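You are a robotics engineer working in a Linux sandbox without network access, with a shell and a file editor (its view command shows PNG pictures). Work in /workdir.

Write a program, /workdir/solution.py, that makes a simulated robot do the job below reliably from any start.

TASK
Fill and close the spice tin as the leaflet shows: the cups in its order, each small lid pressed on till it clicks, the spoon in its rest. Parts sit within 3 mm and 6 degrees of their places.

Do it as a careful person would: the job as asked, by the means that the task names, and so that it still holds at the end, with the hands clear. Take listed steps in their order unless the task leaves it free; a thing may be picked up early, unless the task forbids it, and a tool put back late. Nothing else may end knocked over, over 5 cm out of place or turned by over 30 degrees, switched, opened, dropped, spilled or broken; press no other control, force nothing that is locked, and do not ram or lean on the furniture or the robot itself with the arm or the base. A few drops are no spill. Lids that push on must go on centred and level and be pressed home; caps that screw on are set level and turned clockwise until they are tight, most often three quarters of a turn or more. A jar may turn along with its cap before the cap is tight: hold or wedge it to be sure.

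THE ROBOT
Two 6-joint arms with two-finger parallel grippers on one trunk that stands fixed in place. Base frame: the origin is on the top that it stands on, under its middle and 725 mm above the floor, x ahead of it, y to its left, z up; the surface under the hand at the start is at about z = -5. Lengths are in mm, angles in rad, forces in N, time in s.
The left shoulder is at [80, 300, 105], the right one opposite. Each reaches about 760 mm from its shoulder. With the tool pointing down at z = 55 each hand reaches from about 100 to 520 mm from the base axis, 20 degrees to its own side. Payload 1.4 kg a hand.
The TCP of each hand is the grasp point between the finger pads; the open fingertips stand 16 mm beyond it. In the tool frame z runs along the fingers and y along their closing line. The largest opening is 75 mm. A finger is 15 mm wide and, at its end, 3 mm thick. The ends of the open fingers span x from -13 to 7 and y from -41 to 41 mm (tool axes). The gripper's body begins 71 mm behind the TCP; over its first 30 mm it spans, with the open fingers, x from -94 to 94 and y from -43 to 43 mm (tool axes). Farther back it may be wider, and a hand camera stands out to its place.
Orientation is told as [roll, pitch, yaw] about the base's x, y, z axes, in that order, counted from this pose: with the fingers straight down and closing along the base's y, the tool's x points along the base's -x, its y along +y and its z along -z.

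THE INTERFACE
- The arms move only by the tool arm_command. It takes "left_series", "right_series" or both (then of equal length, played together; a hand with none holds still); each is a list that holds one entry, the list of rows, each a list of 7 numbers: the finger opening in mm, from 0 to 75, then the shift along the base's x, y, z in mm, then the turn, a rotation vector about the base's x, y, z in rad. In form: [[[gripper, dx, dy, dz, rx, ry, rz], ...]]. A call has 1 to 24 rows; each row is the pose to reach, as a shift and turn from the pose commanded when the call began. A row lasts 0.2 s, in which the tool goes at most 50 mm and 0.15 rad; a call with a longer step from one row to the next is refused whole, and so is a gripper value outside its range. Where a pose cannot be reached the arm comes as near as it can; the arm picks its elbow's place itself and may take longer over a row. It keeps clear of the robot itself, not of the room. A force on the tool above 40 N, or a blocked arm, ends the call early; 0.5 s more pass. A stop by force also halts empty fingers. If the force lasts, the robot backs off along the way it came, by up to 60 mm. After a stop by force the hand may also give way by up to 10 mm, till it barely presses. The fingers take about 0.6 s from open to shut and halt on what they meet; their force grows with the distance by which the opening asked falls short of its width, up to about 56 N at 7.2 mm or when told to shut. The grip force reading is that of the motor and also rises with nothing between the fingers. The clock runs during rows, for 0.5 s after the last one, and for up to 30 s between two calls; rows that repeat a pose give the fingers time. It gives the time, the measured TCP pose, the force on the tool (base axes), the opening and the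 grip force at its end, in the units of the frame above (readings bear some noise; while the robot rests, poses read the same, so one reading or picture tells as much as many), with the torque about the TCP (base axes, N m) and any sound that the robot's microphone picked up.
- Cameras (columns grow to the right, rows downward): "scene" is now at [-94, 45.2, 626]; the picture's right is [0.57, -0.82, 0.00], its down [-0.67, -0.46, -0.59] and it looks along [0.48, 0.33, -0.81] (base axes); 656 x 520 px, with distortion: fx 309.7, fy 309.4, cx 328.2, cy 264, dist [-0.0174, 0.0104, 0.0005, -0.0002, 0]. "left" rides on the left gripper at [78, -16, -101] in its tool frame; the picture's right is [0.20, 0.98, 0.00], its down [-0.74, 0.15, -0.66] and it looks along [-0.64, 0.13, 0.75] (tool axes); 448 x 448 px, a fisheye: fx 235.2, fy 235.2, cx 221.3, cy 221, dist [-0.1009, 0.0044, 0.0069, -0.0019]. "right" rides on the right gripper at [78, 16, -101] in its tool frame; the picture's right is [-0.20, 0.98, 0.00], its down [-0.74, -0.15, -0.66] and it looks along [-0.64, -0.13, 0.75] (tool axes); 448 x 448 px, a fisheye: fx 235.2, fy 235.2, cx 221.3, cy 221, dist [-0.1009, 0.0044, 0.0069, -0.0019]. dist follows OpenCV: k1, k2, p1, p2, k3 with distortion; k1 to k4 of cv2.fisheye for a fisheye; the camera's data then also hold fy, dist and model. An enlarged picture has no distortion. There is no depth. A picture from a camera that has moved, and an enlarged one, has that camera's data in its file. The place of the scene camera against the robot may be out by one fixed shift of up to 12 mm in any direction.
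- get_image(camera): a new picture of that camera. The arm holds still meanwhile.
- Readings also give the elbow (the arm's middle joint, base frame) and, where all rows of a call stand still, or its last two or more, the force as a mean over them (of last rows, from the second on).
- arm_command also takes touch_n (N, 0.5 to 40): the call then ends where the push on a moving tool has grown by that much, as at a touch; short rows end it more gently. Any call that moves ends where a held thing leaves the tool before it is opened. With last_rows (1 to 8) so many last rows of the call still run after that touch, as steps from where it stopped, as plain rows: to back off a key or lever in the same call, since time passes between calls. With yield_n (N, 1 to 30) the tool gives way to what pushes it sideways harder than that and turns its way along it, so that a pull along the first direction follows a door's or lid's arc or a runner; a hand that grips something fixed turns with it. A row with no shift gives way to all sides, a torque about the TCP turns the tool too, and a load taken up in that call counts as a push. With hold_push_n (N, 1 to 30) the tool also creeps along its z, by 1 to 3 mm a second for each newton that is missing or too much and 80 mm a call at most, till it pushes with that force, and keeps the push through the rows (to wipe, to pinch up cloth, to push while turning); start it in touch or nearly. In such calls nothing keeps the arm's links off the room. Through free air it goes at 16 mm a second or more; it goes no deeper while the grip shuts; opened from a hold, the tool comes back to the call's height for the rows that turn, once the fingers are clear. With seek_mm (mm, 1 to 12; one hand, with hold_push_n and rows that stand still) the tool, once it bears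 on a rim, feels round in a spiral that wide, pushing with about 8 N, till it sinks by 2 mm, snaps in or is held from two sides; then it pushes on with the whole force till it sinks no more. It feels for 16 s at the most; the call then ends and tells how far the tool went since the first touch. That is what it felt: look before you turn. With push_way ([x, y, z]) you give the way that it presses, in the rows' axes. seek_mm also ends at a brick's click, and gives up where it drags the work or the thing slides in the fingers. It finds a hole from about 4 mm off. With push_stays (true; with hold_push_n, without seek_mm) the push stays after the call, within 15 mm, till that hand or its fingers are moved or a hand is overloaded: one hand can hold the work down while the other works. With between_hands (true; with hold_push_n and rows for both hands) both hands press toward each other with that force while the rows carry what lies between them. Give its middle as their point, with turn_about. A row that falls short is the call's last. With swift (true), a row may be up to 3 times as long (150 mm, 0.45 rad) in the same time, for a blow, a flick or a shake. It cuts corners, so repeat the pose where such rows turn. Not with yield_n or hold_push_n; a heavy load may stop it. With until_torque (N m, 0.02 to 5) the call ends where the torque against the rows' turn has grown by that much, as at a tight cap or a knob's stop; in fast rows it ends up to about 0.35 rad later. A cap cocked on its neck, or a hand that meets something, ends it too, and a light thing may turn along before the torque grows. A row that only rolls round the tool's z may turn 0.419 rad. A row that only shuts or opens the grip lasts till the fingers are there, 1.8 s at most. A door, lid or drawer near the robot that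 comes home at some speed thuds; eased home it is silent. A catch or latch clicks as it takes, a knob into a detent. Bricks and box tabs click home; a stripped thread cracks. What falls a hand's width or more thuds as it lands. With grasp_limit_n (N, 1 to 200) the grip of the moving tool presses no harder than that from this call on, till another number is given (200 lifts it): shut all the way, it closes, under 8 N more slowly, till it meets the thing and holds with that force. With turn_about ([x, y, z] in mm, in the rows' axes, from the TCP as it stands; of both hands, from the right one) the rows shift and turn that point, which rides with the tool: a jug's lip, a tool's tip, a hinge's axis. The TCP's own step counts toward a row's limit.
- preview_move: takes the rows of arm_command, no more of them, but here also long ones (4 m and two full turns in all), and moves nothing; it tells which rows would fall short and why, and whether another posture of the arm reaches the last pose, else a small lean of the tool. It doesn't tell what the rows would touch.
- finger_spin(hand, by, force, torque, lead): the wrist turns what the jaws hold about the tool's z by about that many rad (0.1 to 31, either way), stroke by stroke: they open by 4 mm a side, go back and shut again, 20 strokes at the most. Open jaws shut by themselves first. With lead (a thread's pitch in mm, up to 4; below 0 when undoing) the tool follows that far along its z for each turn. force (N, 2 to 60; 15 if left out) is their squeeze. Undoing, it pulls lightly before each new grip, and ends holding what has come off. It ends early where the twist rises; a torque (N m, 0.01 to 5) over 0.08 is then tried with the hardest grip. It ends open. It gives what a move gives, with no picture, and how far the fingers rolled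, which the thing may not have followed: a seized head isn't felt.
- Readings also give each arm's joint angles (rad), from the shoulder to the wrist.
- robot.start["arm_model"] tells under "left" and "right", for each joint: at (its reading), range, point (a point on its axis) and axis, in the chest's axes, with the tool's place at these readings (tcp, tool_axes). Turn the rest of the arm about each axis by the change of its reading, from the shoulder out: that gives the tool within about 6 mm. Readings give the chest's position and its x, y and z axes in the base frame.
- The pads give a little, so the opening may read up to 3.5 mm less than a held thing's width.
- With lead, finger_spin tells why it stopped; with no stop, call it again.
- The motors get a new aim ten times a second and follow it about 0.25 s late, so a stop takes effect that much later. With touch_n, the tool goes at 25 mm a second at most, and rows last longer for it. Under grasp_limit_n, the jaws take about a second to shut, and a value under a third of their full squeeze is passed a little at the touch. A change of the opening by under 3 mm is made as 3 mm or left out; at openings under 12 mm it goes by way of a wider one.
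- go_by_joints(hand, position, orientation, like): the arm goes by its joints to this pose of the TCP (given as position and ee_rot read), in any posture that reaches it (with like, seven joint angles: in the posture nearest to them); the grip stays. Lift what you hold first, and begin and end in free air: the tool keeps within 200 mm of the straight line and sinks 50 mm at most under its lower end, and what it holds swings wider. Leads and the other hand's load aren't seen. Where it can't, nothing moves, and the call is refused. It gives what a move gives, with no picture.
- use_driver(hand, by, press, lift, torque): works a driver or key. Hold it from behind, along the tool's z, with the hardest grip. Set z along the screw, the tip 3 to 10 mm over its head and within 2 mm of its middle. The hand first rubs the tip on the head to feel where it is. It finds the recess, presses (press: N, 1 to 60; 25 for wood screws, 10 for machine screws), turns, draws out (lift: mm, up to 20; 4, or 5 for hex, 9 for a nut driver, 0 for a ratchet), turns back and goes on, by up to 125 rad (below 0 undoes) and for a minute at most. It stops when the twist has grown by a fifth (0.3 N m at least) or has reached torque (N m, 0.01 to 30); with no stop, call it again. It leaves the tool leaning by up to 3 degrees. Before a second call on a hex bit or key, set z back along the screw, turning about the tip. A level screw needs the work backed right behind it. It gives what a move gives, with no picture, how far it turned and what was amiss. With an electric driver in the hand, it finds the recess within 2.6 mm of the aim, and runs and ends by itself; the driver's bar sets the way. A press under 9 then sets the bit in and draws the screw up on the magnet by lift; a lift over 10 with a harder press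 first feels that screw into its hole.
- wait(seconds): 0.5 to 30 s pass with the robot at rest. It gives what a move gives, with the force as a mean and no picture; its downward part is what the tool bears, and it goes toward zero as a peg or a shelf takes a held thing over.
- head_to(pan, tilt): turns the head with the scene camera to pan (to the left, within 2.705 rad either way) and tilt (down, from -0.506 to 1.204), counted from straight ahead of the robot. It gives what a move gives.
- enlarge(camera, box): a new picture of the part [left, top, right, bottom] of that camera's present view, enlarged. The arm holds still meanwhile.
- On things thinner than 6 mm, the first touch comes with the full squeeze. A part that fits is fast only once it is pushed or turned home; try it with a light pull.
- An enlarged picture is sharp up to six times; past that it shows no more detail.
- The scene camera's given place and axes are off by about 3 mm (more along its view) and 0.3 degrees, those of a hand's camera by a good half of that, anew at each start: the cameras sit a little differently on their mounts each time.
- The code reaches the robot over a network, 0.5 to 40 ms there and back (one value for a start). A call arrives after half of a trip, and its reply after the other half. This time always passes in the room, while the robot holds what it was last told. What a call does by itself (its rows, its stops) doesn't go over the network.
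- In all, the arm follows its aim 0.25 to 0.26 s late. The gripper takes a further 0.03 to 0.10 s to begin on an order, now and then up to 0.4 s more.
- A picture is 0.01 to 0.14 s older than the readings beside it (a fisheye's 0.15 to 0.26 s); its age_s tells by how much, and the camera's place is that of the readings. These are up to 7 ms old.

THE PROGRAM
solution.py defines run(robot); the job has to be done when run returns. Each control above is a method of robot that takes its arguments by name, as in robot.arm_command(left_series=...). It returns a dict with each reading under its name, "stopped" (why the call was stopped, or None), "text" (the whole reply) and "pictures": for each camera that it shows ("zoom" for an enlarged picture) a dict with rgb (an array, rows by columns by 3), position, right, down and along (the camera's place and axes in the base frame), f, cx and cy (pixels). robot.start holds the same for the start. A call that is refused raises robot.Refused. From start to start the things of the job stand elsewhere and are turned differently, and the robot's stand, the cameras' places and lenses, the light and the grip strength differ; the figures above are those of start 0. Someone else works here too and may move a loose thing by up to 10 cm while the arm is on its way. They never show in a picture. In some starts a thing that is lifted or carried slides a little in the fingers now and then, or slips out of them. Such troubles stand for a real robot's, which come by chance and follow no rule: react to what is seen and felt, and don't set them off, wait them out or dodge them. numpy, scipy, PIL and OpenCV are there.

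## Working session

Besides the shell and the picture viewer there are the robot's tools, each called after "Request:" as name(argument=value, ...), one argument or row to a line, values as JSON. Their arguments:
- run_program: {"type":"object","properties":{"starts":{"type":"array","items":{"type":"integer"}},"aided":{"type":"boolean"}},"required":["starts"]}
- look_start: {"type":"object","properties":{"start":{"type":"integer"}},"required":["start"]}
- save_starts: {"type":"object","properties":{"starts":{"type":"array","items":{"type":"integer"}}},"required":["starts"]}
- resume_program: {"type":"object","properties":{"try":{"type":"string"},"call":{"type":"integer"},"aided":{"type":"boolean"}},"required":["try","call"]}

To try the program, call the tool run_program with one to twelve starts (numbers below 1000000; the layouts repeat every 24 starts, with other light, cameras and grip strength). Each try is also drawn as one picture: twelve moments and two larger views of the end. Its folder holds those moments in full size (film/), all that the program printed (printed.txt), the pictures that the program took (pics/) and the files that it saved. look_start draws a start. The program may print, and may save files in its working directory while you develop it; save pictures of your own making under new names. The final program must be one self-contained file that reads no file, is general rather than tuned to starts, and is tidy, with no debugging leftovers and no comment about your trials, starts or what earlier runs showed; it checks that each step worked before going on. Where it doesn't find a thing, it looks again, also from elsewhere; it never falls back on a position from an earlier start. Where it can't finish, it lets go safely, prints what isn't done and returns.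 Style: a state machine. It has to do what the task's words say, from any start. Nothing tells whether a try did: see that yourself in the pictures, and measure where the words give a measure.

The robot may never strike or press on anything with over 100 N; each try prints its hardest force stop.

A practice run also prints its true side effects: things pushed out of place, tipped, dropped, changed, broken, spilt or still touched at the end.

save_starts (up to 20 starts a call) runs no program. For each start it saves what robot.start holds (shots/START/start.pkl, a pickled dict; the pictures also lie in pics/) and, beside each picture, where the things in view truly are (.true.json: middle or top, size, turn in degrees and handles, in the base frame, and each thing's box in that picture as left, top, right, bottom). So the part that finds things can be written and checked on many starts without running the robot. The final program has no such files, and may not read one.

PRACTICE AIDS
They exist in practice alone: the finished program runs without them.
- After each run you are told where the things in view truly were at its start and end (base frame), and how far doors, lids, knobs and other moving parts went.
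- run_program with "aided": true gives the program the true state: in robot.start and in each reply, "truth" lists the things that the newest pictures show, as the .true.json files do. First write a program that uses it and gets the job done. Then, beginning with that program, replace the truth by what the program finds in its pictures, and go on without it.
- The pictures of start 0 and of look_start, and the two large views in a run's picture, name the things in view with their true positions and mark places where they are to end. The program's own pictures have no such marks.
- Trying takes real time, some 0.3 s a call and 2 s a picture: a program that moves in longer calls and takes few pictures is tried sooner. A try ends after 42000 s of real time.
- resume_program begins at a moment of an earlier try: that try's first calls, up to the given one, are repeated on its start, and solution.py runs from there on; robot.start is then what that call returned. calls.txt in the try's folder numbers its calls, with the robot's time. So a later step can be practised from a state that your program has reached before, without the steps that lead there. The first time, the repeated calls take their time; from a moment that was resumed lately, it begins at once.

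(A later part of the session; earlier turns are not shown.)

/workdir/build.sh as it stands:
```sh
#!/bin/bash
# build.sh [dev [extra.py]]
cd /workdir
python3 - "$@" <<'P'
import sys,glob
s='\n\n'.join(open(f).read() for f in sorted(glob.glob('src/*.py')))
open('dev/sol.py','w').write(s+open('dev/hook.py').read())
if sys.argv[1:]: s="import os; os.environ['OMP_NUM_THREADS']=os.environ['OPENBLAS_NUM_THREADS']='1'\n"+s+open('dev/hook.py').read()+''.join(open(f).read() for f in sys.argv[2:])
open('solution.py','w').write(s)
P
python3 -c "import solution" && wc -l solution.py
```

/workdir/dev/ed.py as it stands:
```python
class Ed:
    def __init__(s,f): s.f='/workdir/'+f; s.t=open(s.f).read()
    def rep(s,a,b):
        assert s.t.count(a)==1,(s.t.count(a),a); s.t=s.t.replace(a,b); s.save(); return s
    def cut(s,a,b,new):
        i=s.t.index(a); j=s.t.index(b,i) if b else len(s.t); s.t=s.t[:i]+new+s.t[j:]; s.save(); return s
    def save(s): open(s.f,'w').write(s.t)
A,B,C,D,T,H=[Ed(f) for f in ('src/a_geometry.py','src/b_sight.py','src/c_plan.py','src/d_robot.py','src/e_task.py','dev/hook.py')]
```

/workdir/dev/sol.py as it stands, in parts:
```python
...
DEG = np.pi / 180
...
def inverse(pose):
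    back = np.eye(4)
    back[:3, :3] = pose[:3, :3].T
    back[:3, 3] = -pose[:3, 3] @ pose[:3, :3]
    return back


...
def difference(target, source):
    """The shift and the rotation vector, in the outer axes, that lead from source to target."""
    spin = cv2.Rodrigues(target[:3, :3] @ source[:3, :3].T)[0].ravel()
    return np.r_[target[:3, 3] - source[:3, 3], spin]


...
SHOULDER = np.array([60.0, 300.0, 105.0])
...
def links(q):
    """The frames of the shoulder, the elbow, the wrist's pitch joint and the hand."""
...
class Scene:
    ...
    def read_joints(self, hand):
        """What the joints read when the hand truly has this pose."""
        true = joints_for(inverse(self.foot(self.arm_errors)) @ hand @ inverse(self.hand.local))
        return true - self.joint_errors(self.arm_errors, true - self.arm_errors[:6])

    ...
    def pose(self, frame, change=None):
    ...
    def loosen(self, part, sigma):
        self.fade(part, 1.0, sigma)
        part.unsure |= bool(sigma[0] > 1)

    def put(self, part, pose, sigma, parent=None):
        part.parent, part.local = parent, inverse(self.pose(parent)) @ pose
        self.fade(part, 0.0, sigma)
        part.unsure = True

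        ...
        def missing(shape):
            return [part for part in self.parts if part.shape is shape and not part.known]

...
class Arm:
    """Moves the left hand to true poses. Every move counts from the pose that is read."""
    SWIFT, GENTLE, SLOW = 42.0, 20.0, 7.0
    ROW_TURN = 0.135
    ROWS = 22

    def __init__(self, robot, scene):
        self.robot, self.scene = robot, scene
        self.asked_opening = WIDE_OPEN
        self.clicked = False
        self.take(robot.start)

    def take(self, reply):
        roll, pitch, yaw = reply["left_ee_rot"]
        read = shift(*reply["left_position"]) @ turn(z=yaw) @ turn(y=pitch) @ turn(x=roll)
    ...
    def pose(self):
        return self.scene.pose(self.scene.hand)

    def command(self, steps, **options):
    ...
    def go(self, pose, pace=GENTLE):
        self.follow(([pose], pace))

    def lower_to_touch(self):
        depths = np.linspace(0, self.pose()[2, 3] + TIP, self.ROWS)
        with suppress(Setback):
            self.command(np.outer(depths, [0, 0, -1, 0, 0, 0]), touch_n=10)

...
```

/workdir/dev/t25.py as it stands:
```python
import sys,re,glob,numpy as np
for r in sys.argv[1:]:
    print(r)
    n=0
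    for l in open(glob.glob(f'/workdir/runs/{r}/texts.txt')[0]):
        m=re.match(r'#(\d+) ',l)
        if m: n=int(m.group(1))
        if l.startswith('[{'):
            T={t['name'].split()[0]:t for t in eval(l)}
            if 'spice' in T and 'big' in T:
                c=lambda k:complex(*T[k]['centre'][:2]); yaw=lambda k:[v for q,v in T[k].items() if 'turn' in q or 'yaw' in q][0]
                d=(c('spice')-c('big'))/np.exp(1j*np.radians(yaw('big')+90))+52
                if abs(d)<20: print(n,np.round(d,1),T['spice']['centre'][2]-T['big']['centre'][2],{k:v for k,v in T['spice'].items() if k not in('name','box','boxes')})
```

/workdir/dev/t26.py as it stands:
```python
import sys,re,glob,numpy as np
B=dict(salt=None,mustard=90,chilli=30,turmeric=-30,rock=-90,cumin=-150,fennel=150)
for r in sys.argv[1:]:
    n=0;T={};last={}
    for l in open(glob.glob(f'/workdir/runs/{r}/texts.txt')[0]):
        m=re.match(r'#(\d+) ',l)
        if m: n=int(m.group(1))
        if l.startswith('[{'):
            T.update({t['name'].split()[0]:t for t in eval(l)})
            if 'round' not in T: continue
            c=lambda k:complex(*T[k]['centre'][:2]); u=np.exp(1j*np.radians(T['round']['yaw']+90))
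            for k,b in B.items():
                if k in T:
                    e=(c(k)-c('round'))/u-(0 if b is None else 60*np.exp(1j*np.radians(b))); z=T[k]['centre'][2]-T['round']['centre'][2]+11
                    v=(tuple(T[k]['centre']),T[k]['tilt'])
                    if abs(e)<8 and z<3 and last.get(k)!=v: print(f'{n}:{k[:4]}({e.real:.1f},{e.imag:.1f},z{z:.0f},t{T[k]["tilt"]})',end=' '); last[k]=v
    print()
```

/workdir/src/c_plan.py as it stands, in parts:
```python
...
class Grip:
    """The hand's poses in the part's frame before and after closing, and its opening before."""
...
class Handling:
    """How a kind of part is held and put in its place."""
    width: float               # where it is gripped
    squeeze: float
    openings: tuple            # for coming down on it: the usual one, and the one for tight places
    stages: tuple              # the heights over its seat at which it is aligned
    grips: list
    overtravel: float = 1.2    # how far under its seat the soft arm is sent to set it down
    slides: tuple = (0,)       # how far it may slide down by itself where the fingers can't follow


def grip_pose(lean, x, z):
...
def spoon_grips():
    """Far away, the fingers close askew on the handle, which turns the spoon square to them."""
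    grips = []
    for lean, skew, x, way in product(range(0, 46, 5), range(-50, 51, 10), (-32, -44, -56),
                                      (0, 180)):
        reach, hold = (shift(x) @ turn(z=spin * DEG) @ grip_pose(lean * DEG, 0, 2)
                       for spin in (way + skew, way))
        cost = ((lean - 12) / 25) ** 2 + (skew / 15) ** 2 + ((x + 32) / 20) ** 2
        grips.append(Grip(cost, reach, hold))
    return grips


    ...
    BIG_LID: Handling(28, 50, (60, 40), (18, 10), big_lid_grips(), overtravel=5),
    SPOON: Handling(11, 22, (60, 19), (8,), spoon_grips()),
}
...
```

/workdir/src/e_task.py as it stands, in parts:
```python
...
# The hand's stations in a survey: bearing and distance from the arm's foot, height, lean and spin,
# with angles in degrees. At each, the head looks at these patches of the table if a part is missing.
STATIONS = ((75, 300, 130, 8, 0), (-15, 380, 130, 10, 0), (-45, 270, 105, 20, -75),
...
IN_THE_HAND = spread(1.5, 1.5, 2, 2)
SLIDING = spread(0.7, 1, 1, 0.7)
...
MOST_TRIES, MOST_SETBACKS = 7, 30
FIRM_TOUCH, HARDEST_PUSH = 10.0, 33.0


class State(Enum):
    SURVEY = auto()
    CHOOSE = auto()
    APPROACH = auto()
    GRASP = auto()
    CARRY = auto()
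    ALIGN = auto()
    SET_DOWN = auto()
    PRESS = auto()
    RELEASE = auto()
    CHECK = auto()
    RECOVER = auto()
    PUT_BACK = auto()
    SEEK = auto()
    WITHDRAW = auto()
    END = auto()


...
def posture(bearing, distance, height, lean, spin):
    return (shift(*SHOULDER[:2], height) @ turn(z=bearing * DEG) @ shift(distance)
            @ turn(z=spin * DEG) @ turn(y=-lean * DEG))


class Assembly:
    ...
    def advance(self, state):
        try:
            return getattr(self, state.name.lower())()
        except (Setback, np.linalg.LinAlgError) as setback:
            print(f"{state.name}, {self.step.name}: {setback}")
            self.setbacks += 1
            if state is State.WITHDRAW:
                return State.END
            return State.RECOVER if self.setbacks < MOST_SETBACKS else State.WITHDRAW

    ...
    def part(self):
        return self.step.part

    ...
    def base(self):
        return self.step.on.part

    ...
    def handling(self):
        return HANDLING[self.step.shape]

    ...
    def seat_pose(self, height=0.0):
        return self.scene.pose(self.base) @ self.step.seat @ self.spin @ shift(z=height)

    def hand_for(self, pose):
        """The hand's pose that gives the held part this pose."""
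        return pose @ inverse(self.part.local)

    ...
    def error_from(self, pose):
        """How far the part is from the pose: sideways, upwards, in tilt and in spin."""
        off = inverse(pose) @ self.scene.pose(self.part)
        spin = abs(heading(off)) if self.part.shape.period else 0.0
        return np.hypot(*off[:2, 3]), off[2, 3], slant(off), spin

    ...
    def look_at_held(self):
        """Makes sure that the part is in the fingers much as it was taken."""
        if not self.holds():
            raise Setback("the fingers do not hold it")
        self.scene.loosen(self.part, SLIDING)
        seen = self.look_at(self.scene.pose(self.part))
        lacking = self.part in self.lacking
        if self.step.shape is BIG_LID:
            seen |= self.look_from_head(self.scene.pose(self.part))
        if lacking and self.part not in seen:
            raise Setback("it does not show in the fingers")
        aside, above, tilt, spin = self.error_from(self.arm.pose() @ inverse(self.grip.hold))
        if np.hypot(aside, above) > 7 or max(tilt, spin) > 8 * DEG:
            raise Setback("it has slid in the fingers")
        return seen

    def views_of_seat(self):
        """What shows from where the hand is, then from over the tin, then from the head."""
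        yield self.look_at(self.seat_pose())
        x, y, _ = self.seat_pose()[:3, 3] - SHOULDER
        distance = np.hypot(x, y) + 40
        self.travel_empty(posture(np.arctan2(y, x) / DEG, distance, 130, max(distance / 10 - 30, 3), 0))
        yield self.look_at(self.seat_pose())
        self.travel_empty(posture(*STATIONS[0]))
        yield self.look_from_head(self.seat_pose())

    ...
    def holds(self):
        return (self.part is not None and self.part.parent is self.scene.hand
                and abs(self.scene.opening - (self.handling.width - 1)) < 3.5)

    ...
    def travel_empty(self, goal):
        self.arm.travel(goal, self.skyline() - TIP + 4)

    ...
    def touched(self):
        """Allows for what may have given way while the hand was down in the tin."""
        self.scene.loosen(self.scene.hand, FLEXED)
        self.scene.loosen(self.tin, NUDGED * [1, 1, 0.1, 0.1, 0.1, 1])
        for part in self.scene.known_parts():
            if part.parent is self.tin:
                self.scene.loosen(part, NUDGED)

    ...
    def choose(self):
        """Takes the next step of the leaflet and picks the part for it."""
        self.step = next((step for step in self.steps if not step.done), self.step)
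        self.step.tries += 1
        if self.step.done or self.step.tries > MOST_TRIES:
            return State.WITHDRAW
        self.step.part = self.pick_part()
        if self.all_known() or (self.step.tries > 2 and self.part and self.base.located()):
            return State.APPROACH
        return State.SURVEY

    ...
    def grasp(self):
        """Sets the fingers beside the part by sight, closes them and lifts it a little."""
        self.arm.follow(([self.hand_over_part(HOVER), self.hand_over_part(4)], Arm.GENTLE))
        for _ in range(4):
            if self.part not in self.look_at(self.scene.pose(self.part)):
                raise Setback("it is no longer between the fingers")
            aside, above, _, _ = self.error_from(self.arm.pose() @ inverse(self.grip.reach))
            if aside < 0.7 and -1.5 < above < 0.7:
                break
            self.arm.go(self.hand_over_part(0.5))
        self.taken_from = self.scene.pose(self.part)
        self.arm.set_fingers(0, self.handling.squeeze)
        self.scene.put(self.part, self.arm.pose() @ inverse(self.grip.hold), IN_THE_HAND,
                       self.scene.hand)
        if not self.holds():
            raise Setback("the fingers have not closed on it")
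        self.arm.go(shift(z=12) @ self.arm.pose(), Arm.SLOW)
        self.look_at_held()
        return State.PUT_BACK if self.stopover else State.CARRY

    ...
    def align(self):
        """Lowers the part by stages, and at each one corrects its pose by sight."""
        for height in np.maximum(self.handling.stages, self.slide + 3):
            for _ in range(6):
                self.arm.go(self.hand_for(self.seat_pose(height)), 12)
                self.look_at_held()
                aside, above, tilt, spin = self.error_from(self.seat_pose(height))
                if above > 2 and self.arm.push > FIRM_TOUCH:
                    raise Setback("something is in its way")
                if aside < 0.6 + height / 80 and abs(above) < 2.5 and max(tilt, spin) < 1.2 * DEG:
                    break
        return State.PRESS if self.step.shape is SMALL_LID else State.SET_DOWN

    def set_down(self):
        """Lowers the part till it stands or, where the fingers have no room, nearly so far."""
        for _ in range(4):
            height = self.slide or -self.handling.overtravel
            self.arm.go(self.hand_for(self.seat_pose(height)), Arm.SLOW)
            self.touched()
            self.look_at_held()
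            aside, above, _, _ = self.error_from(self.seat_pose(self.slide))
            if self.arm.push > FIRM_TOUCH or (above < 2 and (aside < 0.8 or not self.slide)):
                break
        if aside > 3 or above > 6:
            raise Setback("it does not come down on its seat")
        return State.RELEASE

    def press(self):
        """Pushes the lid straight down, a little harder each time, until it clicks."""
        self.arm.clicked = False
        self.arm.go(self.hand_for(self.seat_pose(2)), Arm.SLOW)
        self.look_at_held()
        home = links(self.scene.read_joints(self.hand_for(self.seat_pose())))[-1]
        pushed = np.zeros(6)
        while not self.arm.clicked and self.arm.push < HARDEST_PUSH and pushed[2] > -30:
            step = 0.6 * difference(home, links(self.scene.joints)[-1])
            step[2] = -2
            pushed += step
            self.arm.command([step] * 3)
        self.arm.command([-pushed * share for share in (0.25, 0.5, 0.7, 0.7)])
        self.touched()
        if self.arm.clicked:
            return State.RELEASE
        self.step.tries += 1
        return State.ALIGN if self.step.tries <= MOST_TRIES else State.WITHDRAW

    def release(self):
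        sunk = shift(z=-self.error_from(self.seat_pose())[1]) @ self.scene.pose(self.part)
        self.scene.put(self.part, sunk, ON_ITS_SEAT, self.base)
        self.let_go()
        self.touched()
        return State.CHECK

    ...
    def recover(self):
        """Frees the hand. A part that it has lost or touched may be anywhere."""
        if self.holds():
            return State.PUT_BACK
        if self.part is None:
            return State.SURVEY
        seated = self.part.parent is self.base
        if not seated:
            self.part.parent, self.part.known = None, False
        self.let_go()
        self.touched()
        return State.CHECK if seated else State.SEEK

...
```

```bash
cd /workdir/dev; cat > e30.py <<'E'
from ed import *
C.rep('''    slides: tuple = (0,)       # how far it may slide down by itself where the fingers can't follow
''','''    slides: tuple = (0,)       # how far it may slide down by itself where the fingers can't follow
    freedom: tuple = (1,) * 6  # how freely it shifts along and turns about its axes when held
''')
C.rep('''    """Far away, the fingers close askew on the handle, which turns the spoon square to them."""''',
'''    """Grips on the handle, best with the bowl on the camera's side. Far away, the fingers
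    close askew, which turns the spoon square to them."""''')
C.rep('''        grips.append(Grip(cost, reach, hold))''','''        grips.append(Grip(cost + 2 * (way == 0), reach, hold))''')
C.rep('''(8,), spoon_grips()),''','''(8,), spoon_grips(), freedom=(1, 0.25, 0.7, 0.2, 0.4, 0.25)),''')
T.rep('''    PRESS = auto()
''','''    PRESS = auto()
    CENTRE = auto()
''')
T.rep('''self.scene.loosen(self.part, SLIDING)''','''self.scene.loosen(self.part, SLIDING * self.handling.freedom)''')
T.rep('''        self.scene.put(self.part, self.arm.pose() @ inverse(self.grip.hold), IN_THE_HAND,
                       self.scene.hand)''','''        self.scene.put(self.part, self.arm.pose() @ inverse(self.grip.hold),
                       IN_THE_HAND * self.handling.freedom, self.scene.hand)''')
T.cut('''    def press(self):''','''    def release(self):''','''    def press(self):
        """Pushes the lid straight down, a little harder each time, until it clicks."""
        self.arm.clicked = False
        self.arm.go(self.hand_for(self.seat_pose(2)), Arm.SLOW)
        self.look_at_held()
        self.arm.press_till_click(self.hand_for(self.seat_pose()))
        self.touched()
        if self.arm.clicked:
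            return State.CENTRE
        self.step.tries += 1
        return State.ALIGN if self.step.tries <= MOST_TRIES else State.WITHDRAW

    def centre(self):
        """Shifts the closed cup by its lid if it has been nudged off the middle of its place."""
        place = self.step.on.seat
        for _ in range(3):
            self.look_at_held()
            if self.error_from(self.tin.local @ place)[0] < 1.4:
                break
            self.base.local[:2, 3] = place[:2, 3]
            self.arm.go(self.hand_for(self.seat_pose(1)), Arm.SLOW)
            self.touched()
        return State.RELEASE

''')
D.rep('''    def lower_to_touch(self):''','''    def press_till_click(self, pose):
        """Pushes down over that pose in small steps, and eases off after a click or a hard push."""
        home, pushed = links(self.scene.read_joints(pose))[-1], np.zeros(6)
        with suppress(Setback):
            while not self.clicked and self.push < self.HARDEST_PUSH and pushed[2] > -30:
                step = 0.6 * difference(home, links(self.scene.joints)[-1])
                step[2] = -2
                pushed += step
                self.command([step] * 3)
            self.command([-pushed * share for share in (0.25, 0.5, 0.7, 0.7)])

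    def lower_to_touch(self):''')
D.rep('''    ROWS = 22
''','''    ROWS = 22
    FIRM_TOUCH, HARDEST_PUSH = 10.0, 33.0
''')
D.rep('touch_n=10)','touch_n=self.FIRM_TOUCH)')
T.rep('''FIRM_TOUCH, HARDEST_PUSH = 10.0, 33.0
''','')
T.rep('above > 2 and self.arm.push > FIRM_TOUCH','above > 2 and self.arm.push > Arm.FIRM_TOUCH')
T.rep('if self.arm.push > FIRM_TOUCH or','if self.arm.push > Arm.FIRM_TOUCH or')
T.rep('''        self.step.tries += 1
        if self.step.done or''','''        self.step.tries += 1
        self.arm.clicked = False
        if self.step.done or''')
T.rep('''        if self.holds():
            return State.PUT_BACK
        if self.part is None:
            return State.SURVEY
''','''        if self.part is None:
            return State.SURVEY
        if self.arm.clicked and self.part.parent is self.scene.hand:
            return State.RELEASE
        if self.holds():
            return State.PUT_BACK
''')
T.rep('''        x, y, _ = self.seat_pose()[:3, 3] - SHOULDER
        distance = np.hypot(x, y) + 40
        self.travel_empty(posture(np.arctan2(y, x) / DEG, distance, 130, max(distance / 10 - 30, 3), 0))
''','''        x, y, _ = self.seat_pose()[:3, 3] - SHOULDER
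        bearing, distance = np.arctan2(y, x) / DEG, np.hypot(x, y) + 40
        self.travel_empty(posture(bearing, distance, 130, max(distance / 10 - 30, 3), 0))
''')
T.rep('except (Setback, np.linalg.LinAlgError) as setback','except (Setback, self.arm.robot.Refused, ArithmeticError, ValueError) as setback')
T.rep('''# with angles in degrees. At each, the head looks at these patches of the table if a part is missing.''','''# with angles in degrees. At each, the head looks at the patches of the table if a part is missing.''')
E
python3 e30.py; cd ..; ./build.sh dev; awk 'length>100{print FILENAME": "FNR}' src/*.py; grep -n "def cut" -A6 dev/ed.py; grep -n "def release" src/e_task.py
```

```text
1642 solution.py
5:    def cut(s,a,b,new):
6-        i=s.t.index(a); j=s.t.index(b,i) if b else len(s.t); s.t=s.t[:i]+new+s.t[j:]; s.save(); return s
7-    def save(s): open(s.f,'w').write(s.t)
8-A,B,C,D,T,H=[Ed(f) for f in ('src/a_geometry.py','src/b_sight.py','src/c_plan.py','src/d_robot.py','src/e_task.py','dev/hook.py')]
373:    def release(self):
```

```bash
cd /workdir/dev; python3 - <<'E'
from ed import *
T.rep('''        self.arm.clicked = False
        self.arm.go(self.hand_for(self.seat_pose(2))''','''        self.arm.go(self.hand_for(self.seat_pose(2))''')
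E
cd ..; ./build.sh dev; df -h /workdir | tail -1; du -sh runs
```

```text
1641 solution.py
/dev/vda        252G  3.5G   78G   5% /
2.0G	runs
```

Request:
run_program(
  starts=[26,27,29,30,31,32,48,49],
  aided=true,
)

```text
start 26: the program ran to its end; ended at 666 s after 490 calls; force stops 0; side effects: none; picture: runs/020_start26/film.png
truly, at the start (base frame, mm): round spice tin middle [314.0, 297.0, 38.0], turned -103.0 degrees; salt cup middle [294.0, 631.0, 23.0], turned -103.0 degrees; turmeric cup middle [275.0, 549.0, 23.0], turned -103.0 degrees; chilli cup middle [312.0, 713.0, 23.0], turned -103.0 degrees; mustard cup middle [257.0, 467.0, 23.0], turned -103.0 degrees; fennel cup middle [378.0, 612.0, 23.0], turned -103.0 degrees; cumin cup middle [341.0, 448.0, 23.0], turned -103.0 degrees; rock salt cup middle [359.0, 530.0, 23.0], turned -103.0 degrees; big tin lid middle [352.0, -19.0, 22.0], turned -103.0 degrees; spice spoon middle [413.0, 690.0, 11.0], turned -13.0 degrees; small cup lid middle [186.0, 172.0, 16.0], turned -103.0 degrees; small cup lid middle [254.0, 157.0, 16.0], turned -103.0 degrees; small cup lid middle [167.0, 90.0, 16.0], turned -103.0 degrees; small cup lid middle [236.0, 75.0, 16.0], turned -103.0 degrees; small cup lid middle [149.0, 8.0, 16.0], turned -103.0 degrees; small cup lid middle [217.0, -7.0, 16.0], turned -103.0 degrees
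truly, at the end (base frame, mm): round spice tin middle [314.0, 297.0, 38.0], turned -103.0 degrees; salt cup middle [313.0, 297.0, 27.0], turned -170.0 degrees; turmeric cup middle [359.0, 257.0, 27.0], turned 145.0 degrees; chilli cup middle [370.0, 316.0, 27.0], turned -165.0 degrees; mustard cup middle [327.0, 356.0, 27.0], turned -71.0 degrees; fennel cup middle [269.0, 336.0, 27.0], turned 170.0 degrees; cumin cup middle [258.0, 278.0, 27.0], turned -130.0 degrees; rock salt cup middle [301.0, 239.0, 27.0], turned -86.0 degrees; big tin lid middle [315.0, 298.0, 80.0], turned -102.0 degrees; spice spoon middle [264.0, 308.0, 79.0], turned -101.0 degrees; small cup lid middle [327.0, 356.0, 49.0], turned -95.0 degrees; small cup lid middle [313.0, 297.0, 49.0], turned -65.0 degrees; small cup lid middle [370.0, 316.0, 49.0], turned -29.0 degrees; orange t-shirt middle [243.0, -277.0, 29.0], its own corners (two of the hem, then the upper outer ends) [[165.0, -263.0, -2.0], [238.0, -272.0, -2.0], [268.0, -384.0, -2.0], [208.0, -190.0, -2.0]], the middle of its top edge [320.0, -319.0, 2.0], 21% lying open; napkin middle [294.0, 928.0, -3.0], its own corners [[196.0, 1092.0, -3.0], [132.0, 840.0, -3.0], [386.0, 772.0, -3.0], [450.0, 1024.0, -2.0]], 100% lying open; green work board middle [348.0, 289.0, 1.0], turned -103.0 degrees
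undone [] ['CHECK>CHO@152'] cpu 133

start 27: the program ran to its end; ended at 666 s after 512 calls; force stops 0; side effects: none; picture: runs/020_start27/film.png
truly, at the start (base frame, mm): round spice tin middle [297.0, 372.0, 40.0], turned -98.0 degrees; salt cup middle [250.0, 702.0, 25.0], turned -98.0 degrees; turmeric cup middle [238.0, 619.0, 25.0], turned -98.0 degrees; chilli cup middle [262.0, 786.0, 25.0], turned -98.0 degrees; mustard cup middle [226.0, 536.0, 25.0], turned -98.0 degrees; fennel cup middle [335.0, 690.0, 25.0], turned -98.0 degrees; cumin cup middle [312.0, 524.0, 25.0], turned -98.0 degrees; rock salt cup middle [323.0, 607.0, 25.0], turned -98.0 degrees; big tin lid middle [361.0, 60.0, 24.0], turned -98.0 degrees; spice spoon middle [364.0, 771.0, 13.0], turned -8.0 degrees; small cup lid middle [180.0, 237.0, 18.0], turned -98.0 degrees; small cup lid middle [250.0, 227.0, 18.0], turned -98.0 degrees; small cup lid middle [169.0, 153.0, 18.0], turned -98.0 degrees; small cup lid middle [238.0, 144.0, 18.0], turned -98.0 degrees; small cup lid middle [157.0, 70.0, 18.0], turned -98.0 degrees; small cup lid middle [226.0, 60.0, 18.0], turned -98.0 degrees
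truly, at the end (base frame, mm): round spice tin middle [297.0, 372.0, 40.0], turned -98.0 degrees; turmeric cup middle [345.0, 334.0, 29.0], turned -165.0 degrees; mustard cup middle [305.0, 432.0, 29.0], turned -71.0 degrees; fennel cup middle [250.0, 408.0, 29.0], turned 164.0 degrees; cumin cup middle [242.0, 349.0, 29.0], turned -106.0 degrees; rock salt cup middle [289.0, 313.0, 29.0], turned -151.0 degrees; big tin lid middle [297.0, 372.0, 82.0], turned -98.0 degrees; spice spoon middle [246.0, 380.0, 81.0], turned -98.0 degrees; small cup lid middle [297.0, 372.0, 51.0], turned -81.0 degrees; small cup lid middle [353.0, 394.0, 51.0], turned -31.0 degrees; orange t-shirt middle [272.0, -235.0, 31.0], its own corners (two of the hem, then the upper outer ends) [[193.0, -228.0, 0.0], [265.0, -230.0, 0.0], [306.0, -339.0, 0.0], [229.0, -151.0, 0.0]], the middle of its top edge [351.0, -269.0, 4.0], 21% lying open; green work board middle [332.0, 367.0, 3.0], turned -98.0 degrees; napkin middle [219.0, 971.0, -1.0], its own corners [[107.0, 1125.0, -1.0], [65.0, 869.0, -1.0], [324.0, 822.0, -1.0], [366.0, 1079.0, 0.0]], 100% lying open
undone [] ['APPROACH>SEE@127'] cpu 136

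start 29: the program ran to its end; ended at 629 s after 492 calls; force stops 0; side effects: none; picture: runs/020_start29/film.png
truly, at the start (base frame, mm): round spice tin middle [280.0, 341.0, 36.0], turned -93.0 degrees; salt cup middle [202.0, 666.0, 21.0], turned -93.0 degrees; turmeric cup middle [198.0, 582.0, 21.0], turned -93.0 degrees; chilli cup middle [206.0, 750.0, 21.0], turned -93.0 degrees; mustard cup middle [194.0, 498.0, 21.0], turned -93.0 degrees; fennel cup middle [288.0, 662.0, 21.0], turned -93.0 degrees; cumin cup middle [280.0, 494.0, 21.0], turned -93.0 degrees; rock salt cup middle [284.0, 578.0, 21.0], turned -93.0 degrees; big tin lid middle [373.0, 36.0, 21.0], turned -93.0 degrees; spice spoon middle [309.0, 745.0, 10.0], turned -3.0 degrees; small cup lid middle [176.0, 196.0, 15.0], turned -93.0 degrees; small cup lid middle [246.0, 192.0, 15.0], turned -93.0 degrees; small cup lid middle [172.0, 112.0, 15.0], turned -93.0 degrees; small cup lid middle [242.0, 108.0, 15.0], turned -93.0 degrees; small cup lid middle [168.0, 28.0, 15.0], turned -93.0 degrees; small cup lid middle [238.0, 25.0, 15.0], turned -93.0 degrees
truly, at the end (base frame, mm): round spice tin middle [280.0, 341.0, 36.0], turned -93.0 degrees; mustard cup middle [282.0, 401.0, 25.0], turned -70.0 degrees; fennel cup middle [231.0, 374.0, 25.0], turned 180.0 degrees; cumin cup middle [228.0, 314.0, 25.0], turned -110.0 degrees; rock salt cup middle [277.0, 282.0, 25.0], turned -79.0 degrees; big tin lid middle [281.0, 341.0, 79.0], turned -92.0 degrees; spice spoon middle [229.0, 344.0, 78.0], turned -92.0 degrees; small cup lid middle [280.0, 341.0, 48.0], turned -51.0 degrees; orange t-shirt middle [326.0, -255.0, 27.0], its own corners (two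 of the hem, then the upper outer ends) [[247.0, -257.0, -3.0], [319.0, -251.0, -3.0], [372.0, -355.0, -4.0], [274.0, -176.0, -4.0]], the middle of its top edge [409.0, -280.0, 0.0], 21% lying open; green work board middle [315.0, 339.0, 0.0], turned -93.0 degrees; napkin middle [136.0, 937.0, -4.0], its own corners [[7.0, 1078.0, -4.0], [-6.0, 818.0, -4.0], [257.0, 801.0, -4.0], [270.0, 1061.0, -3.0]], 100% lying open
undone [] [] cpu 117

start 30: the program ran to its end; ended at 779 s after 610 calls; force stops 6, the hardest at 61 N; side effects: none; picture: runs/020_start30/film.png
truly, at the start (base frame, mm): round spice tin middle [281.0, 346.0, 39.0], turned -96.0 degrees; salt cup middle [221.0, 675.0, 24.0], turned -96.0 degrees; turmeric cup middle [212.0, 591.0, 24.0], turned -96.0 degrees; chilli cup middle [230.0, 759.0, 24.0], turned -96.0 degrees; mustard cup middle [204.0, 508.0, 24.0], turned -96.0 degrees; fennel cup middle [307.0, 666.0, 24.0], turned -96.0 degrees; cumin cup middle [289.0, 499.0, 24.0], turned -96.0 degrees; rock salt cup middle [298.0, 583.0, 24.0], turned -96.0 degrees; big tin lid middle [356.0, 37.0, 24.0], turned -96.0 degrees; spice spoon middle [332.0, 748.0, 13.0], turned -6.0 degrees; small cup lid middle [169.0, 207.0, 18.0], turned -96.0 degrees; small cup lid middle [238.0, 200.0, 18.0], turned -96.0 degrees; small cup lid middle [160.0, 123.0, 18.0], turned -96.0 degrees; small cup lid middle [230.0, 116.0, 18.0], turned -96.0 degrees; small cup lid middle [151.0, 40.0, 18.0], turned -96.0 degrees; small cup lid middle [221.0, 33.0, 18.0], turned -96.0 degrees
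truly, at the end (base frame, mm): round spice tin middle [280.0, 342.0, 39.0], turned -95.0 degrees; mustard cup middle [286.0, 402.0, 28.0], turned -70.0 degrees; fennel cup middle [231.0, 377.0, 28.0], turned 175.0 degrees; cumin cup middle [226.0, 317.0, 28.0], turned -101.0 degrees; rock salt cup middle [274.0, 282.0, 28.0], turned -82.0 degrees; big tin lid middle [279.0, 341.0, 82.0], turned -95.0 degrees; spice spoon middle [270.0, 520.0, 13.0], turned 134.0 degrees; small cup lid middle [279.0, 343.0, 51.0], turned -76.0 degrees; small cup lid middle [334.0, 367.0, 51.0], turned -23.0 degrees; orange t-shirt middle [292.0, -238.0, 30.0], its own corners (two of the hem, then the upper outer ends) [[213.0, -235.0, 0.0], [285.0, -233.0, -1.0], [332.0, -340.0, -1.0], [244.0, -156.0, -1.0]], the middle of its top edge [373.0, -268.0, 3.0], 21% lying open; green work board middle [315.0, 342.0, 3.0], turned -96.0 degrees; napkin middle [167.0, 962.0, -1.0], its own corners [[46.0, 1110.0, -1.0], [19.0, 851.0, -1.0], [280.0, 821.0, -1.0], [307.0, 1079.0, 0.0]], 100% lying open
undone ['spoon'] ['CARRY>REC@70', 'CHECK>CHO@186', 'GRASP>REC@550', 'GRASP>REC@561', 'GRASP>REC@572', 'GRASP>REC@583', 'GRASP>REC@594', 'GRASP>REC@605'] cpu 153

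start 31: the program ran to its end; ended at 676 s after 548 calls; force stops 0; side effects: none; picture: runs/020_start31/film.png
truly, at the start (base frame, mm): round spice tin middle [325.0, 351.0, 33.0], turned -102.0 degrees; salt cup middle [302.0, 684.0, 18.0], turned -102.0 degrees; turmeric cup middle [284.0, 602.0, 18.0], turned -102.0 degrees; chilli cup middle [320.0, 766.0, 18.0], turned -102.0 degrees; mustard cup middle [267.0, 520.0, 18.0], turned -102.0 degrees; fennel cup middle [386.0, 666.0, 18.0], turned -102.0 degrees; cumin cup middle [351.0, 502.0, 18.0], turned -102.0 degrees; rock salt cup middle [368.0, 584.0, 18.0], turned -102.0 degrees; big tin lid middle [367.0, 35.0, 18.0], turned -102.0 degrees; spice spoon middle [420.0, 745.0, 7.0], turned -12.0 degrees; small cup lid middle [199.0, 225.0, 12.0], turned -102.0 degrees; small cup lid middle [267.0, 210.0, 12.0], turned -102.0 degrees; small cup lid middle [181.0, 143.0, 12.0], turned -102.0 degrees; small cup lid middle [250.0, 128.0, 12.0], turned -102.0 degrees; small cup lid middle [164.0, 60.0, 12.0], turned -102.0 degrees; small cup lid middle [232.0, 46.0, 12.0], turned -102.0 degrees
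truly, at the end (base frame, mm): round spice tin middle [325.0, 351.0, 33.0], turned -102.0 degrees; salt cup middle [326.0, 350.0, 22.0], turned -159.0 degrees; turmeric cup middle [370.0, 312.0, 22.0], turned 145.0 degrees; chilli cup middle [382.0, 371.0, 22.0], turned -164.0 degrees; mustard cup middle [338.0, 410.0, 22.0], turned -69.0 degrees; fennel cup middle [280.0, 391.0, 22.0], turned 166.0 degrees; cumin cup middle [269.0, 333.0, 22.0], turned -139.0 degrees; rock salt cup middle [314.0, 293.0, 22.0], turned -159.0 degrees; big tin lid middle [326.0, 351.0, 76.0], turned -102.0 degrees; spice spoon middle [275.0, 362.0, 75.0], turned -102.0 degrees; small cup lid middle [326.0, 350.0, 45.0], turned -69.0 degrees; small cup lid middle [382.0, 371.0, 45.0], turned -46.0 degrees; orange t-shirt middle [255.0, -243.0, 24.0], its own corners (two of the hem, then the upper outer ends) [[177.0, -231.0, -6.0], [249.0, -238.0, -7.0], [282.0, -350.0, -7.0], [217.0, -157.0, -7.0]], the middle of its top edge [332.0, -283.0, -3.0], 21% lying open; green work board middle [360.0, 344.0, -3.0], turned -102.0 degrees; napkin middle [277.0, 963.0, -7.0], its own corners [[175.0, 1125.0, -7.0], [117.0, 871.0, -7.0], [373.0, 809.0, -7.0], [431.0, 1062.0, -6.0]], 100% lying open
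undone [] [] cpu 128

start 32: the program ran to its end; ended at 659 s after 523 calls; force stops 0; side effects: none; picture: runs/020_start32/film.png
truly, at the start (base frame, mm): round spice tin middle [286.0, 302.0, 34.0], turned -102.0 degrees; salt cup middle [261.0, 636.0, 19.0], turned -102.0 degrees; turmeric cup middle [244.0, 554.0, 19.0], turned -102.0 degrees; chilli cup middle [279.0, 718.0, 19.0], turned -102.0 degrees; mustard cup middle [227.0, 471.0, 19.0], turned -102.0 degrees; fennel cup middle [345.0, 618.0, 19.0], turned -102.0 degrees; cumin cup middle [311.0, 454.0, 19.0], turned -102.0 degrees; rock salt cup middle [328.0, 536.0, 19.0], turned -102.0 degrees; big tin lid middle [329.0, -13.0, 19.0], turned -102.0 degrees; small cup lid middle [160.0, 176.0, 13.0], turned -102.0 degrees; small cup lid middle [229.0, 161.0, 13.0], turned -102.0 degrees; small cup lid middle [143.0, 93.0, 13.0], turned -102.0 degrees; small cup lid middle [211.0, 79.0, 13.0], turned -102.0 degrees; small cup lid middle [125.0, 11.0, 13.0], turned -102.0 degrees; small cup lid middle [194.0, -3.0, 13.0], turned -102.0 degrees; small cup lid middle [108.0, -71.0, 13.0], turned -102.0 degrees
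truly, at the end (base frame, mm): round spice tin middle [286.0, 302.0, 34.0], turned -102.0 degrees; salt cup middle [287.0, 303.0, 23.0], turned -168.0 degrees; turmeric cup middle [331.0, 261.0, 23.0], turned 146.0 degrees; chilli cup middle [343.0, 321.0, 23.0], turned -163.0 degrees; mustard cup middle [298.0, 362.0, 23.0], turned -79.0 degrees; fennel cup middle [241.0, 342.0, 23.0], turned 171.0 degrees; cumin cup middle [230.0, 284.0, 23.0], turned -123.0 degrees; rock salt cup middle [273.0, 245.0, 23.0], turned -88.0 degrees; big tin lid middle [287.0, 303.0, 77.0], turned -102.0 degrees; spice spoon middle [237.0, 314.0, 76.0], turned -102.0 degrees; small cup lid middle [298.0, 362.0, 46.0], turned -99.0 degrees; small cup lid middle [287.0, 303.0, 46.0], turned -59.0 degrees; orange t-shirt middle [221.0, -264.0, 25.0], its own corners (two of the hem, then the upper outer ends) [[143.0, -251.0, -5.0], [215.0, -259.0, -5.0], [247.0, -371.0, -6.0], [184.0, -177.0, -6.0]], the middle of its top edge [297.0, -305.0, -2.0], 21% lying open; green work board middle [320.0, 295.0, -2.0], turned -102.0 degrees; napkin middle [259.0, 942.0, -6.0], its own corners [[159.0, 1105.0, -6.0], [97.0, 852.0, -6.0], [352.0, 786.0, -6.0], [413.0, 1039.0, -5.0]], 100% lying open
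undone [] [] cpu 124

start 48: the program ran to its end; ended at 654 s after 538 calls; force stops 0; side effects: none; picture: runs/020_start48/film.png
truly, at the start (base frame, mm): round spice tin middle [268.0, 364.0, 41.0], turned -91.0 degrees; salt cup middle [182.0, 687.0, 26.0], turned -91.0 degrees; turmeric cup middle [180.0, 603.0, 26.0], turned -91.0 degrees; chilli cup middle [184.0, 771.0, 26.0], turned -91.0 degrees; mustard cup middle [178.0, 519.0, 26.0], turned -91.0 degrees; fennel cup middle [268.0, 685.0, 26.0], turned -91.0 degrees; cumin cup middle [264.0, 517.0, 26.0], turned -91.0 degrees; rock salt cup middle [266.0, 601.0, 26.0], turned -91.0 degrees; big tin lid middle [368.0, 62.0, 25.0], turned -91.0 degrees; spice spoon middle [287.0, 769.0, 14.0], turned -1.0 degrees; small cup lid middle [167.0, 216.0, 19.0], turned -91.0 degrees; small cup lid middle [237.0, 215.0, 19.0], turned -91.0 degrees; small cup lid middle [165.0, 132.0, 19.0], turned -91.0 degrees; small cup lid middle [235.0, 131.0, 19.0], turned -91.0 degrees; small cup lid middle [164.0, 48.0, 19.0], turned -91.0 degrees; small cup lid middle [234.0, 47.0, 19.0], turned -91.0 degrees
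truly, at the end (base frame, mm): round spice tin middle [268.0, 364.0, 41.0], turned -91.0 degrees; mustard cup middle [270.0, 424.0, 30.0], turned -36.0 degrees; fennel cup middle [217.0, 394.0, 30.0], turned 162.0 degrees; cumin cup middle [216.0, 336.0, 30.0], turned -92.0 degrees; rock salt cup middle [266.0, 305.0, 30.0], turned -87.0 degrees; big tin lid middle [268.0, 364.0, 83.0], turned -92.0 degrees; spice spoon middle [216.0, 367.0, 82.0], turned -92.0 degrees; small cup lid middle [269.0, 364.0, 52.0], turned -57.0 degrees; small cup lid middle [320.0, 393.0, 52.0], turned -23.0 degrees; orange t-shirt middle [330.0, -236.0, 31.0], its own corners (two of the hem, then the upper outer ends) [[251.0, -240.0, 1.0], [323.0, -232.0, 1.0], [379.0, -335.0, 1.0], [276.0, -159.0, 1.0]], the middle of its top edge [414.0, -259.0, 5.0], 21% lying open; green work board middle [303.0, 363.0, 4.0], turned -91.0 degrees; napkin middle [106.0, 950.0, 0.0], its own corners [[-26.0, 1087.0, 0.0], [-32.0, 827.0, 0.0], [231.0, 818.0, 0.0], [236.0, 1078.0, 1.0]], 100% lying open
undone [] [] cpu 117

start 49: the program ran to its end; ended at 690 s after 553 calls; force stops 0; side effects: none; picture: runs/020_start49/film.png
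truly, at the start (base frame, mm): round spice tin middle [316.0, 338.0, 36.0], turned -102.0 degrees; salt cup middle [294.0, 672.0, 21.0], turned -102.0 degrees; turmeric cup middle [276.0, 590.0, 21.0], turned -102.0 degrees; chilli cup middle [311.0, 754.0, 21.0], turned -102.0 degrees; mustard cup middle [258.0, 508.0, 21.0], turned -102.0 degrees; fennel cup middle [378.0, 654.0, 21.0], turned -102.0 degrees; cumin cup middle [342.0, 489.0, 21.0], turned -102.0 degrees; rock salt cup middle [360.0, 571.0, 21.0], turned -102.0 degrees; big tin lid middle [357.0, 22.0, 21.0], turned -102.0 degrees; spice spoon middle [412.0, 732.0, 10.0], turned -12.0 degrees; small cup lid middle [189.0, 212.0, 15.0], turned -102.0 degrees; small cup lid middle [258.0, 198.0, 15.0], turned -102.0 degrees; small cup lid middle [172.0, 130.0, 15.0], turned -102.0 degrees; small cup lid middle [240.0, 115.0, 15.0], turned -102.0 degrees; small cup lid middle [154.0, 48.0, 15.0], turned -102.0 degrees; small cup lid middle [222.0, 33.0, 15.0], turned -102.0 degrees
truly, at the end (base frame, mm): round spice tin middle [316.0, 338.0, 36.0], turned -102.0 degrees; salt cup middle [316.0, 339.0, 25.0], turned -164.0 degrees; turmeric cup middle [361.0, 297.0, 25.0], turned 151.0 degrees; chilli cup middle [374.0, 357.0, 25.0], turned -159.0 degrees; mustard cup middle [328.0, 396.0, 25.0], turned -71.0 degrees; fennel cup middle [272.0, 379.0, 25.0], turned 175.0 degrees; rock salt cup middle [304.0, 280.0, 25.0], turned -179.0 degrees; big tin lid middle [318.0, 338.0, 79.0], turned -102.0 degrees; spice spoon middle [267.0, 350.0, 78.0], turned -102.0 degrees; small cup lid middle [328.0, 396.0, 48.0], turned -108.0 degrees; small cup lid middle [316.0, 339.0, 48.0], turned -64.0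 degrees; small cup lid middle [374.0, 357.0, 48.0], turned -45.0 degrees; orange t-shirt middle [245.0, -257.0, 27.0], its own corners (two of the hem, then the upper outer ends) [[167.0, -244.0, -4.0], [239.0, -252.0, -4.0], [271.0, -364.0, -4.0], [209.0, -170.0, -4.0]], the middle of its top edge [321.0, -298.0, 0.0], 21% lying open; green work board middle [350.0, 331.0, 0.0], turned -102.0 degrees; napkin middle [285.0, 949.0, -4.0], its own corners [[185.0, 1112.0, -4.0], [123.0, 859.0, -4.0], [378.0, 793.0, -4.0], [440.0, 1045.0, -3.0]], 100% lying open
undone [] [] cpu 130
```

```bash
cd /workdir; python3 dev/ev.py 020 | cut -c1-220
```

```text
== 020_start26 The tin is filled and closed.
 snap [14, 16, 10, 16, 10, 14, 13] maxF {'GRASP': '14@473', 'SET_D': '14@442', 'PRESS': '17@270'} miss 3
 check 0.5/0.8/0 1.2/0.4/0 0.4/1.1/1 0.2/0.5/0 3.7/-2.8/4 *3.5/-1.6/4 *3.6/-1.7/5 0.4/0.6/0 0.4/0.3/0 0.7/0.7/0 1.3/-0.5/1 0.2/-0.1/0 0.9/-0.3/0 0.3/0.1/0 1.6/-0.0/0 0.4/0.1/0 0.4/0.4/0 0.8/-0.0/0 0.5/0.2/1
 slide:gap 4:4.3 4:3.9 7:3.4 7:3.6 7:4.0 7:4.1 0:-0.1
   @152 CHECK, rock salt cup: it is not on its seat
 true 1.0 0.7 2.0 1.4 0.7 2.0 2.2 big 1.4 1 spoon -0.8j 1.0
== 020_start27 The tin is filled and closed.
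 snap [15, 12, 12, 14, 15, 11, 11] maxF {'SET_D': '12@464', 'PRESS': '15@374'} miss 1
 check 0.4/0.6/0 0.3/0.4/0 0.4/0.9/0 0.6/0.5/0 0.4/0.5/0 0.3/0.5/0 0.6/0.6/0 1.5/-0.0/0 0.5/0.1/0 0.3/0.1/0 0.4/-0.0/0 0.6/0.1/0 0.1/-0.1/0 0.4/-0.1/0 0.5/-0.1/0 1.0/0.2/1
 slide:gap 4:5.3 4:4.1 4:3.9 13:2.8 7:4.1 0:3.0
 true 0.0 0.7 0.6 1.3 0.5 0.8 1.0 big 0.0 0 spoon (0.4+0.8j) 0.0
== 020_start29 The tin is filled and closed.
 snap [15, 18, 15, 15, 19, 14, 14] maxF {'SET_D': '18@445', 'PRESS': '19@358'} miss 0
 check 0.4/0.8/0 1.0/0.4/0 0.3/0.6/0 0.3/0.4/0 0.7/0.5/0 0.6/0.6/0 0.6/0.5/0 0.2/-0.0/0 0.2/-0.0/0 0.2/-0.1/0 0.1/0.1/1 0.4/-0.1/0 1.0/0.2/0 0.4/-0.2/0 1.0/-0.1/0 1.0/0.0/1
 slide:gap 7:4.3 4:4.2 7:4.1 10:2.9 13:4.5 0:2.8
 true 0.0 1.1 1.8 1.4 0.9 1.5 1.4 big 1.0 1 spoon (-0.1+1.2j) 0.0
== 020_start30 Not done: spoon
 snap [12, 13, 15, 13, 15, 17, 17] maxF {'GRASP': '37@592', 'SET_D': '15@514', 'RECOV': '21@584', 'PRESS': '17@476'} miss 2
 check 0.5/0.3/0 0.4/0.5/0 0.6/1.0/0 1.1/-0.2/1 3.0/-4.5/1 *3.3/-1.2/4 *2.8/-1.1/3 0.7/0.4/1 0.3/0.6/0 0.4/0.7/0 1.7/0.2/0 0.3/-0.1/0 0.3/0.1/1 0.3/-0.2/0 1.2/-0.3/0 0.8/0.1/0 0.4/-0.2/0 0.4/0.1/0
 slide:gap 4:3.8 7:5.7 10:4.2 7:3.6 13:2.3 7:3.8
   @70 CARRY, mustard cup: a move ended early: stopped in row 6 (left hand): the held thing left the tool; the comman
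   @186 CHECK, rock salt cup: it is not on its seat
   @550 GRASP, spoon: a move ended early: stopped in row 2 (left hand): the force on the tool passed its limit at 57 N
   @561 GRASP, spoon: a move ended early: stopped in row 2 (left hand): the force on the tool passed its limit at 44 N
   @572 GRASP, spoon: a move ended early: stopped in row 4 (left hand): the force on the tool passed its limit at 42 N
   @583 GRASP, spoon: a move ended early: stopped in row 2 (left hand): the force on the tool passed its limit at 54 N
   @594 GRASP, spoon: a move ended early: stopped in row 2 (left hand): the force on the tool passed its limit at 61 N
   @605 GRASP, spoon: a move ended early: stopped in row 3 (left hand): the force on the tool passed its limit at 43 N
 true 1.4 0.8 0.5 1.6 0.8 0.5 0.6 big 1.4 0 spoon (27.4+177.5j) 229.0
== 020_start31 The tin is filled and closed.
 snap [14, 12, 11, 10, 17, 17, 13] maxF {'SET_D': '14@500', 'PRESS': '17@439'} miss 0
 check 0.7/0.7/0 0.8/0.5/0 0.6/0.8/0 0.3/0.6/0 0.6/0.6/0 0.6/0.4/0 0.7/0.5/0 0.6/-0.4/0 0.5/-0.1/0 0.2/-0.1/0 0.3/-0.1/0 0.3/-0.1/0 0.3/0.1/0 0.4/-0.1/0 0.0/-0.1/0 0.2/0.3/0
 slide:gap 4:5.7 4:4.4 4:2.8 7:4.1 13:5.5 0:3.1
 true 1.4 0.6 1.5 1.2 1.6 1.2 0.4 big 1.0 0 spoon (-0.2+0.2j) 0.0
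== 020_start32 The tin is filled and closed.
 snap [12, 11, 15, 12, 16, 13, 14] maxF {'PRESS': '16@370'} miss 0
 check 0.6/0.9/0 0.4/0.4/0 1.0/1.0/0 0.6/0.6/0 0.4/0.6/0 0.4/0.4/0 1.1/0.7/0 0.7/0.0/1 0.4/-0.2/0 0.3/-0.0/0 0.4/-0.1/0 0.4/0.0/0 1.0/-0.1/0 0.4/-0.1/0 0.8/-0.0/0 0.7/0.2/0
 slide:gap 7:4.8 4:4.2 7:3.1 10:3.5 7:3.0 0:3.7
   @446 slid CARRY big lid [-0.9  0.  -4.5 -0.2  0.  -0.4]
 true 1.4 1.4 0.5 0.9 1.8 1.2 0.4 big 1.4 0 spoon (0.8+0.4j) 0.0
== 020_start48 The tin is filled and closed.
 snap [19, 18, 13, 11, 13, 14, 6] maxF {'SET_D': '13@487', 'PRESS': '19@254'} miss 0
 check 0.6/0.8/0 0.9/0.6/0 0.2/0.9/0 0.2/0.7/0 0.9/0.6/0 0.7/0.4/0 0.7/0.5/0 0.4/-0.1/0 0.8/0.0/0 0.4/0.0/0 0.3/-0.0/0 1.1/-0.1/0 0.9/0.1/0 0.5/-0.2/0 0.4/-0.1/0 0.6/0.2/0
 slide:gap 4:5.4 4:4.4 4:3.7 13:3.5 10:4.5 0:3.1
   @372 slid CARRY lid of the rock salt cup [-0.5  0.   0.2 -0.1 -1.2  0. ]
 true 1.0 1.0 0.5 1.8 1.4 1.2 1.0 big 0.0 -1 spoon (-0.1+1.2j) 0.0
== 020_start49 The tin is filled and closed.
 snap [16, 13, 14, 15, 14, 12, 11] maxF {'SET_D': '14@500', 'PRESS': '17@272'} miss 2
 check 1.0/0.6/0 1.3/0.6/0 1.0/0.9/0 0.3/0.5/0 0.1/0.7/0 0.6/0.2/0 0.9/0.3/0 0.3/0.2/0 0.5/-0.5/1 0.3/0.0/0 0.7/-0.3/0 0.1/0.0/0 0.6/-0.0/0 1.5/-0.1/0 0.9/-0.2/0 1.2/0.3/1
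 slide:gap 4:3.5 4:2.7 4:3.8 7:3.7 13:4.8 0:3.0
 true 1.0 0.8 1.0 0.9 0.8 0.5 1.0 big 2.0 0 spoon (-0.4+1.1j) 0.0
```

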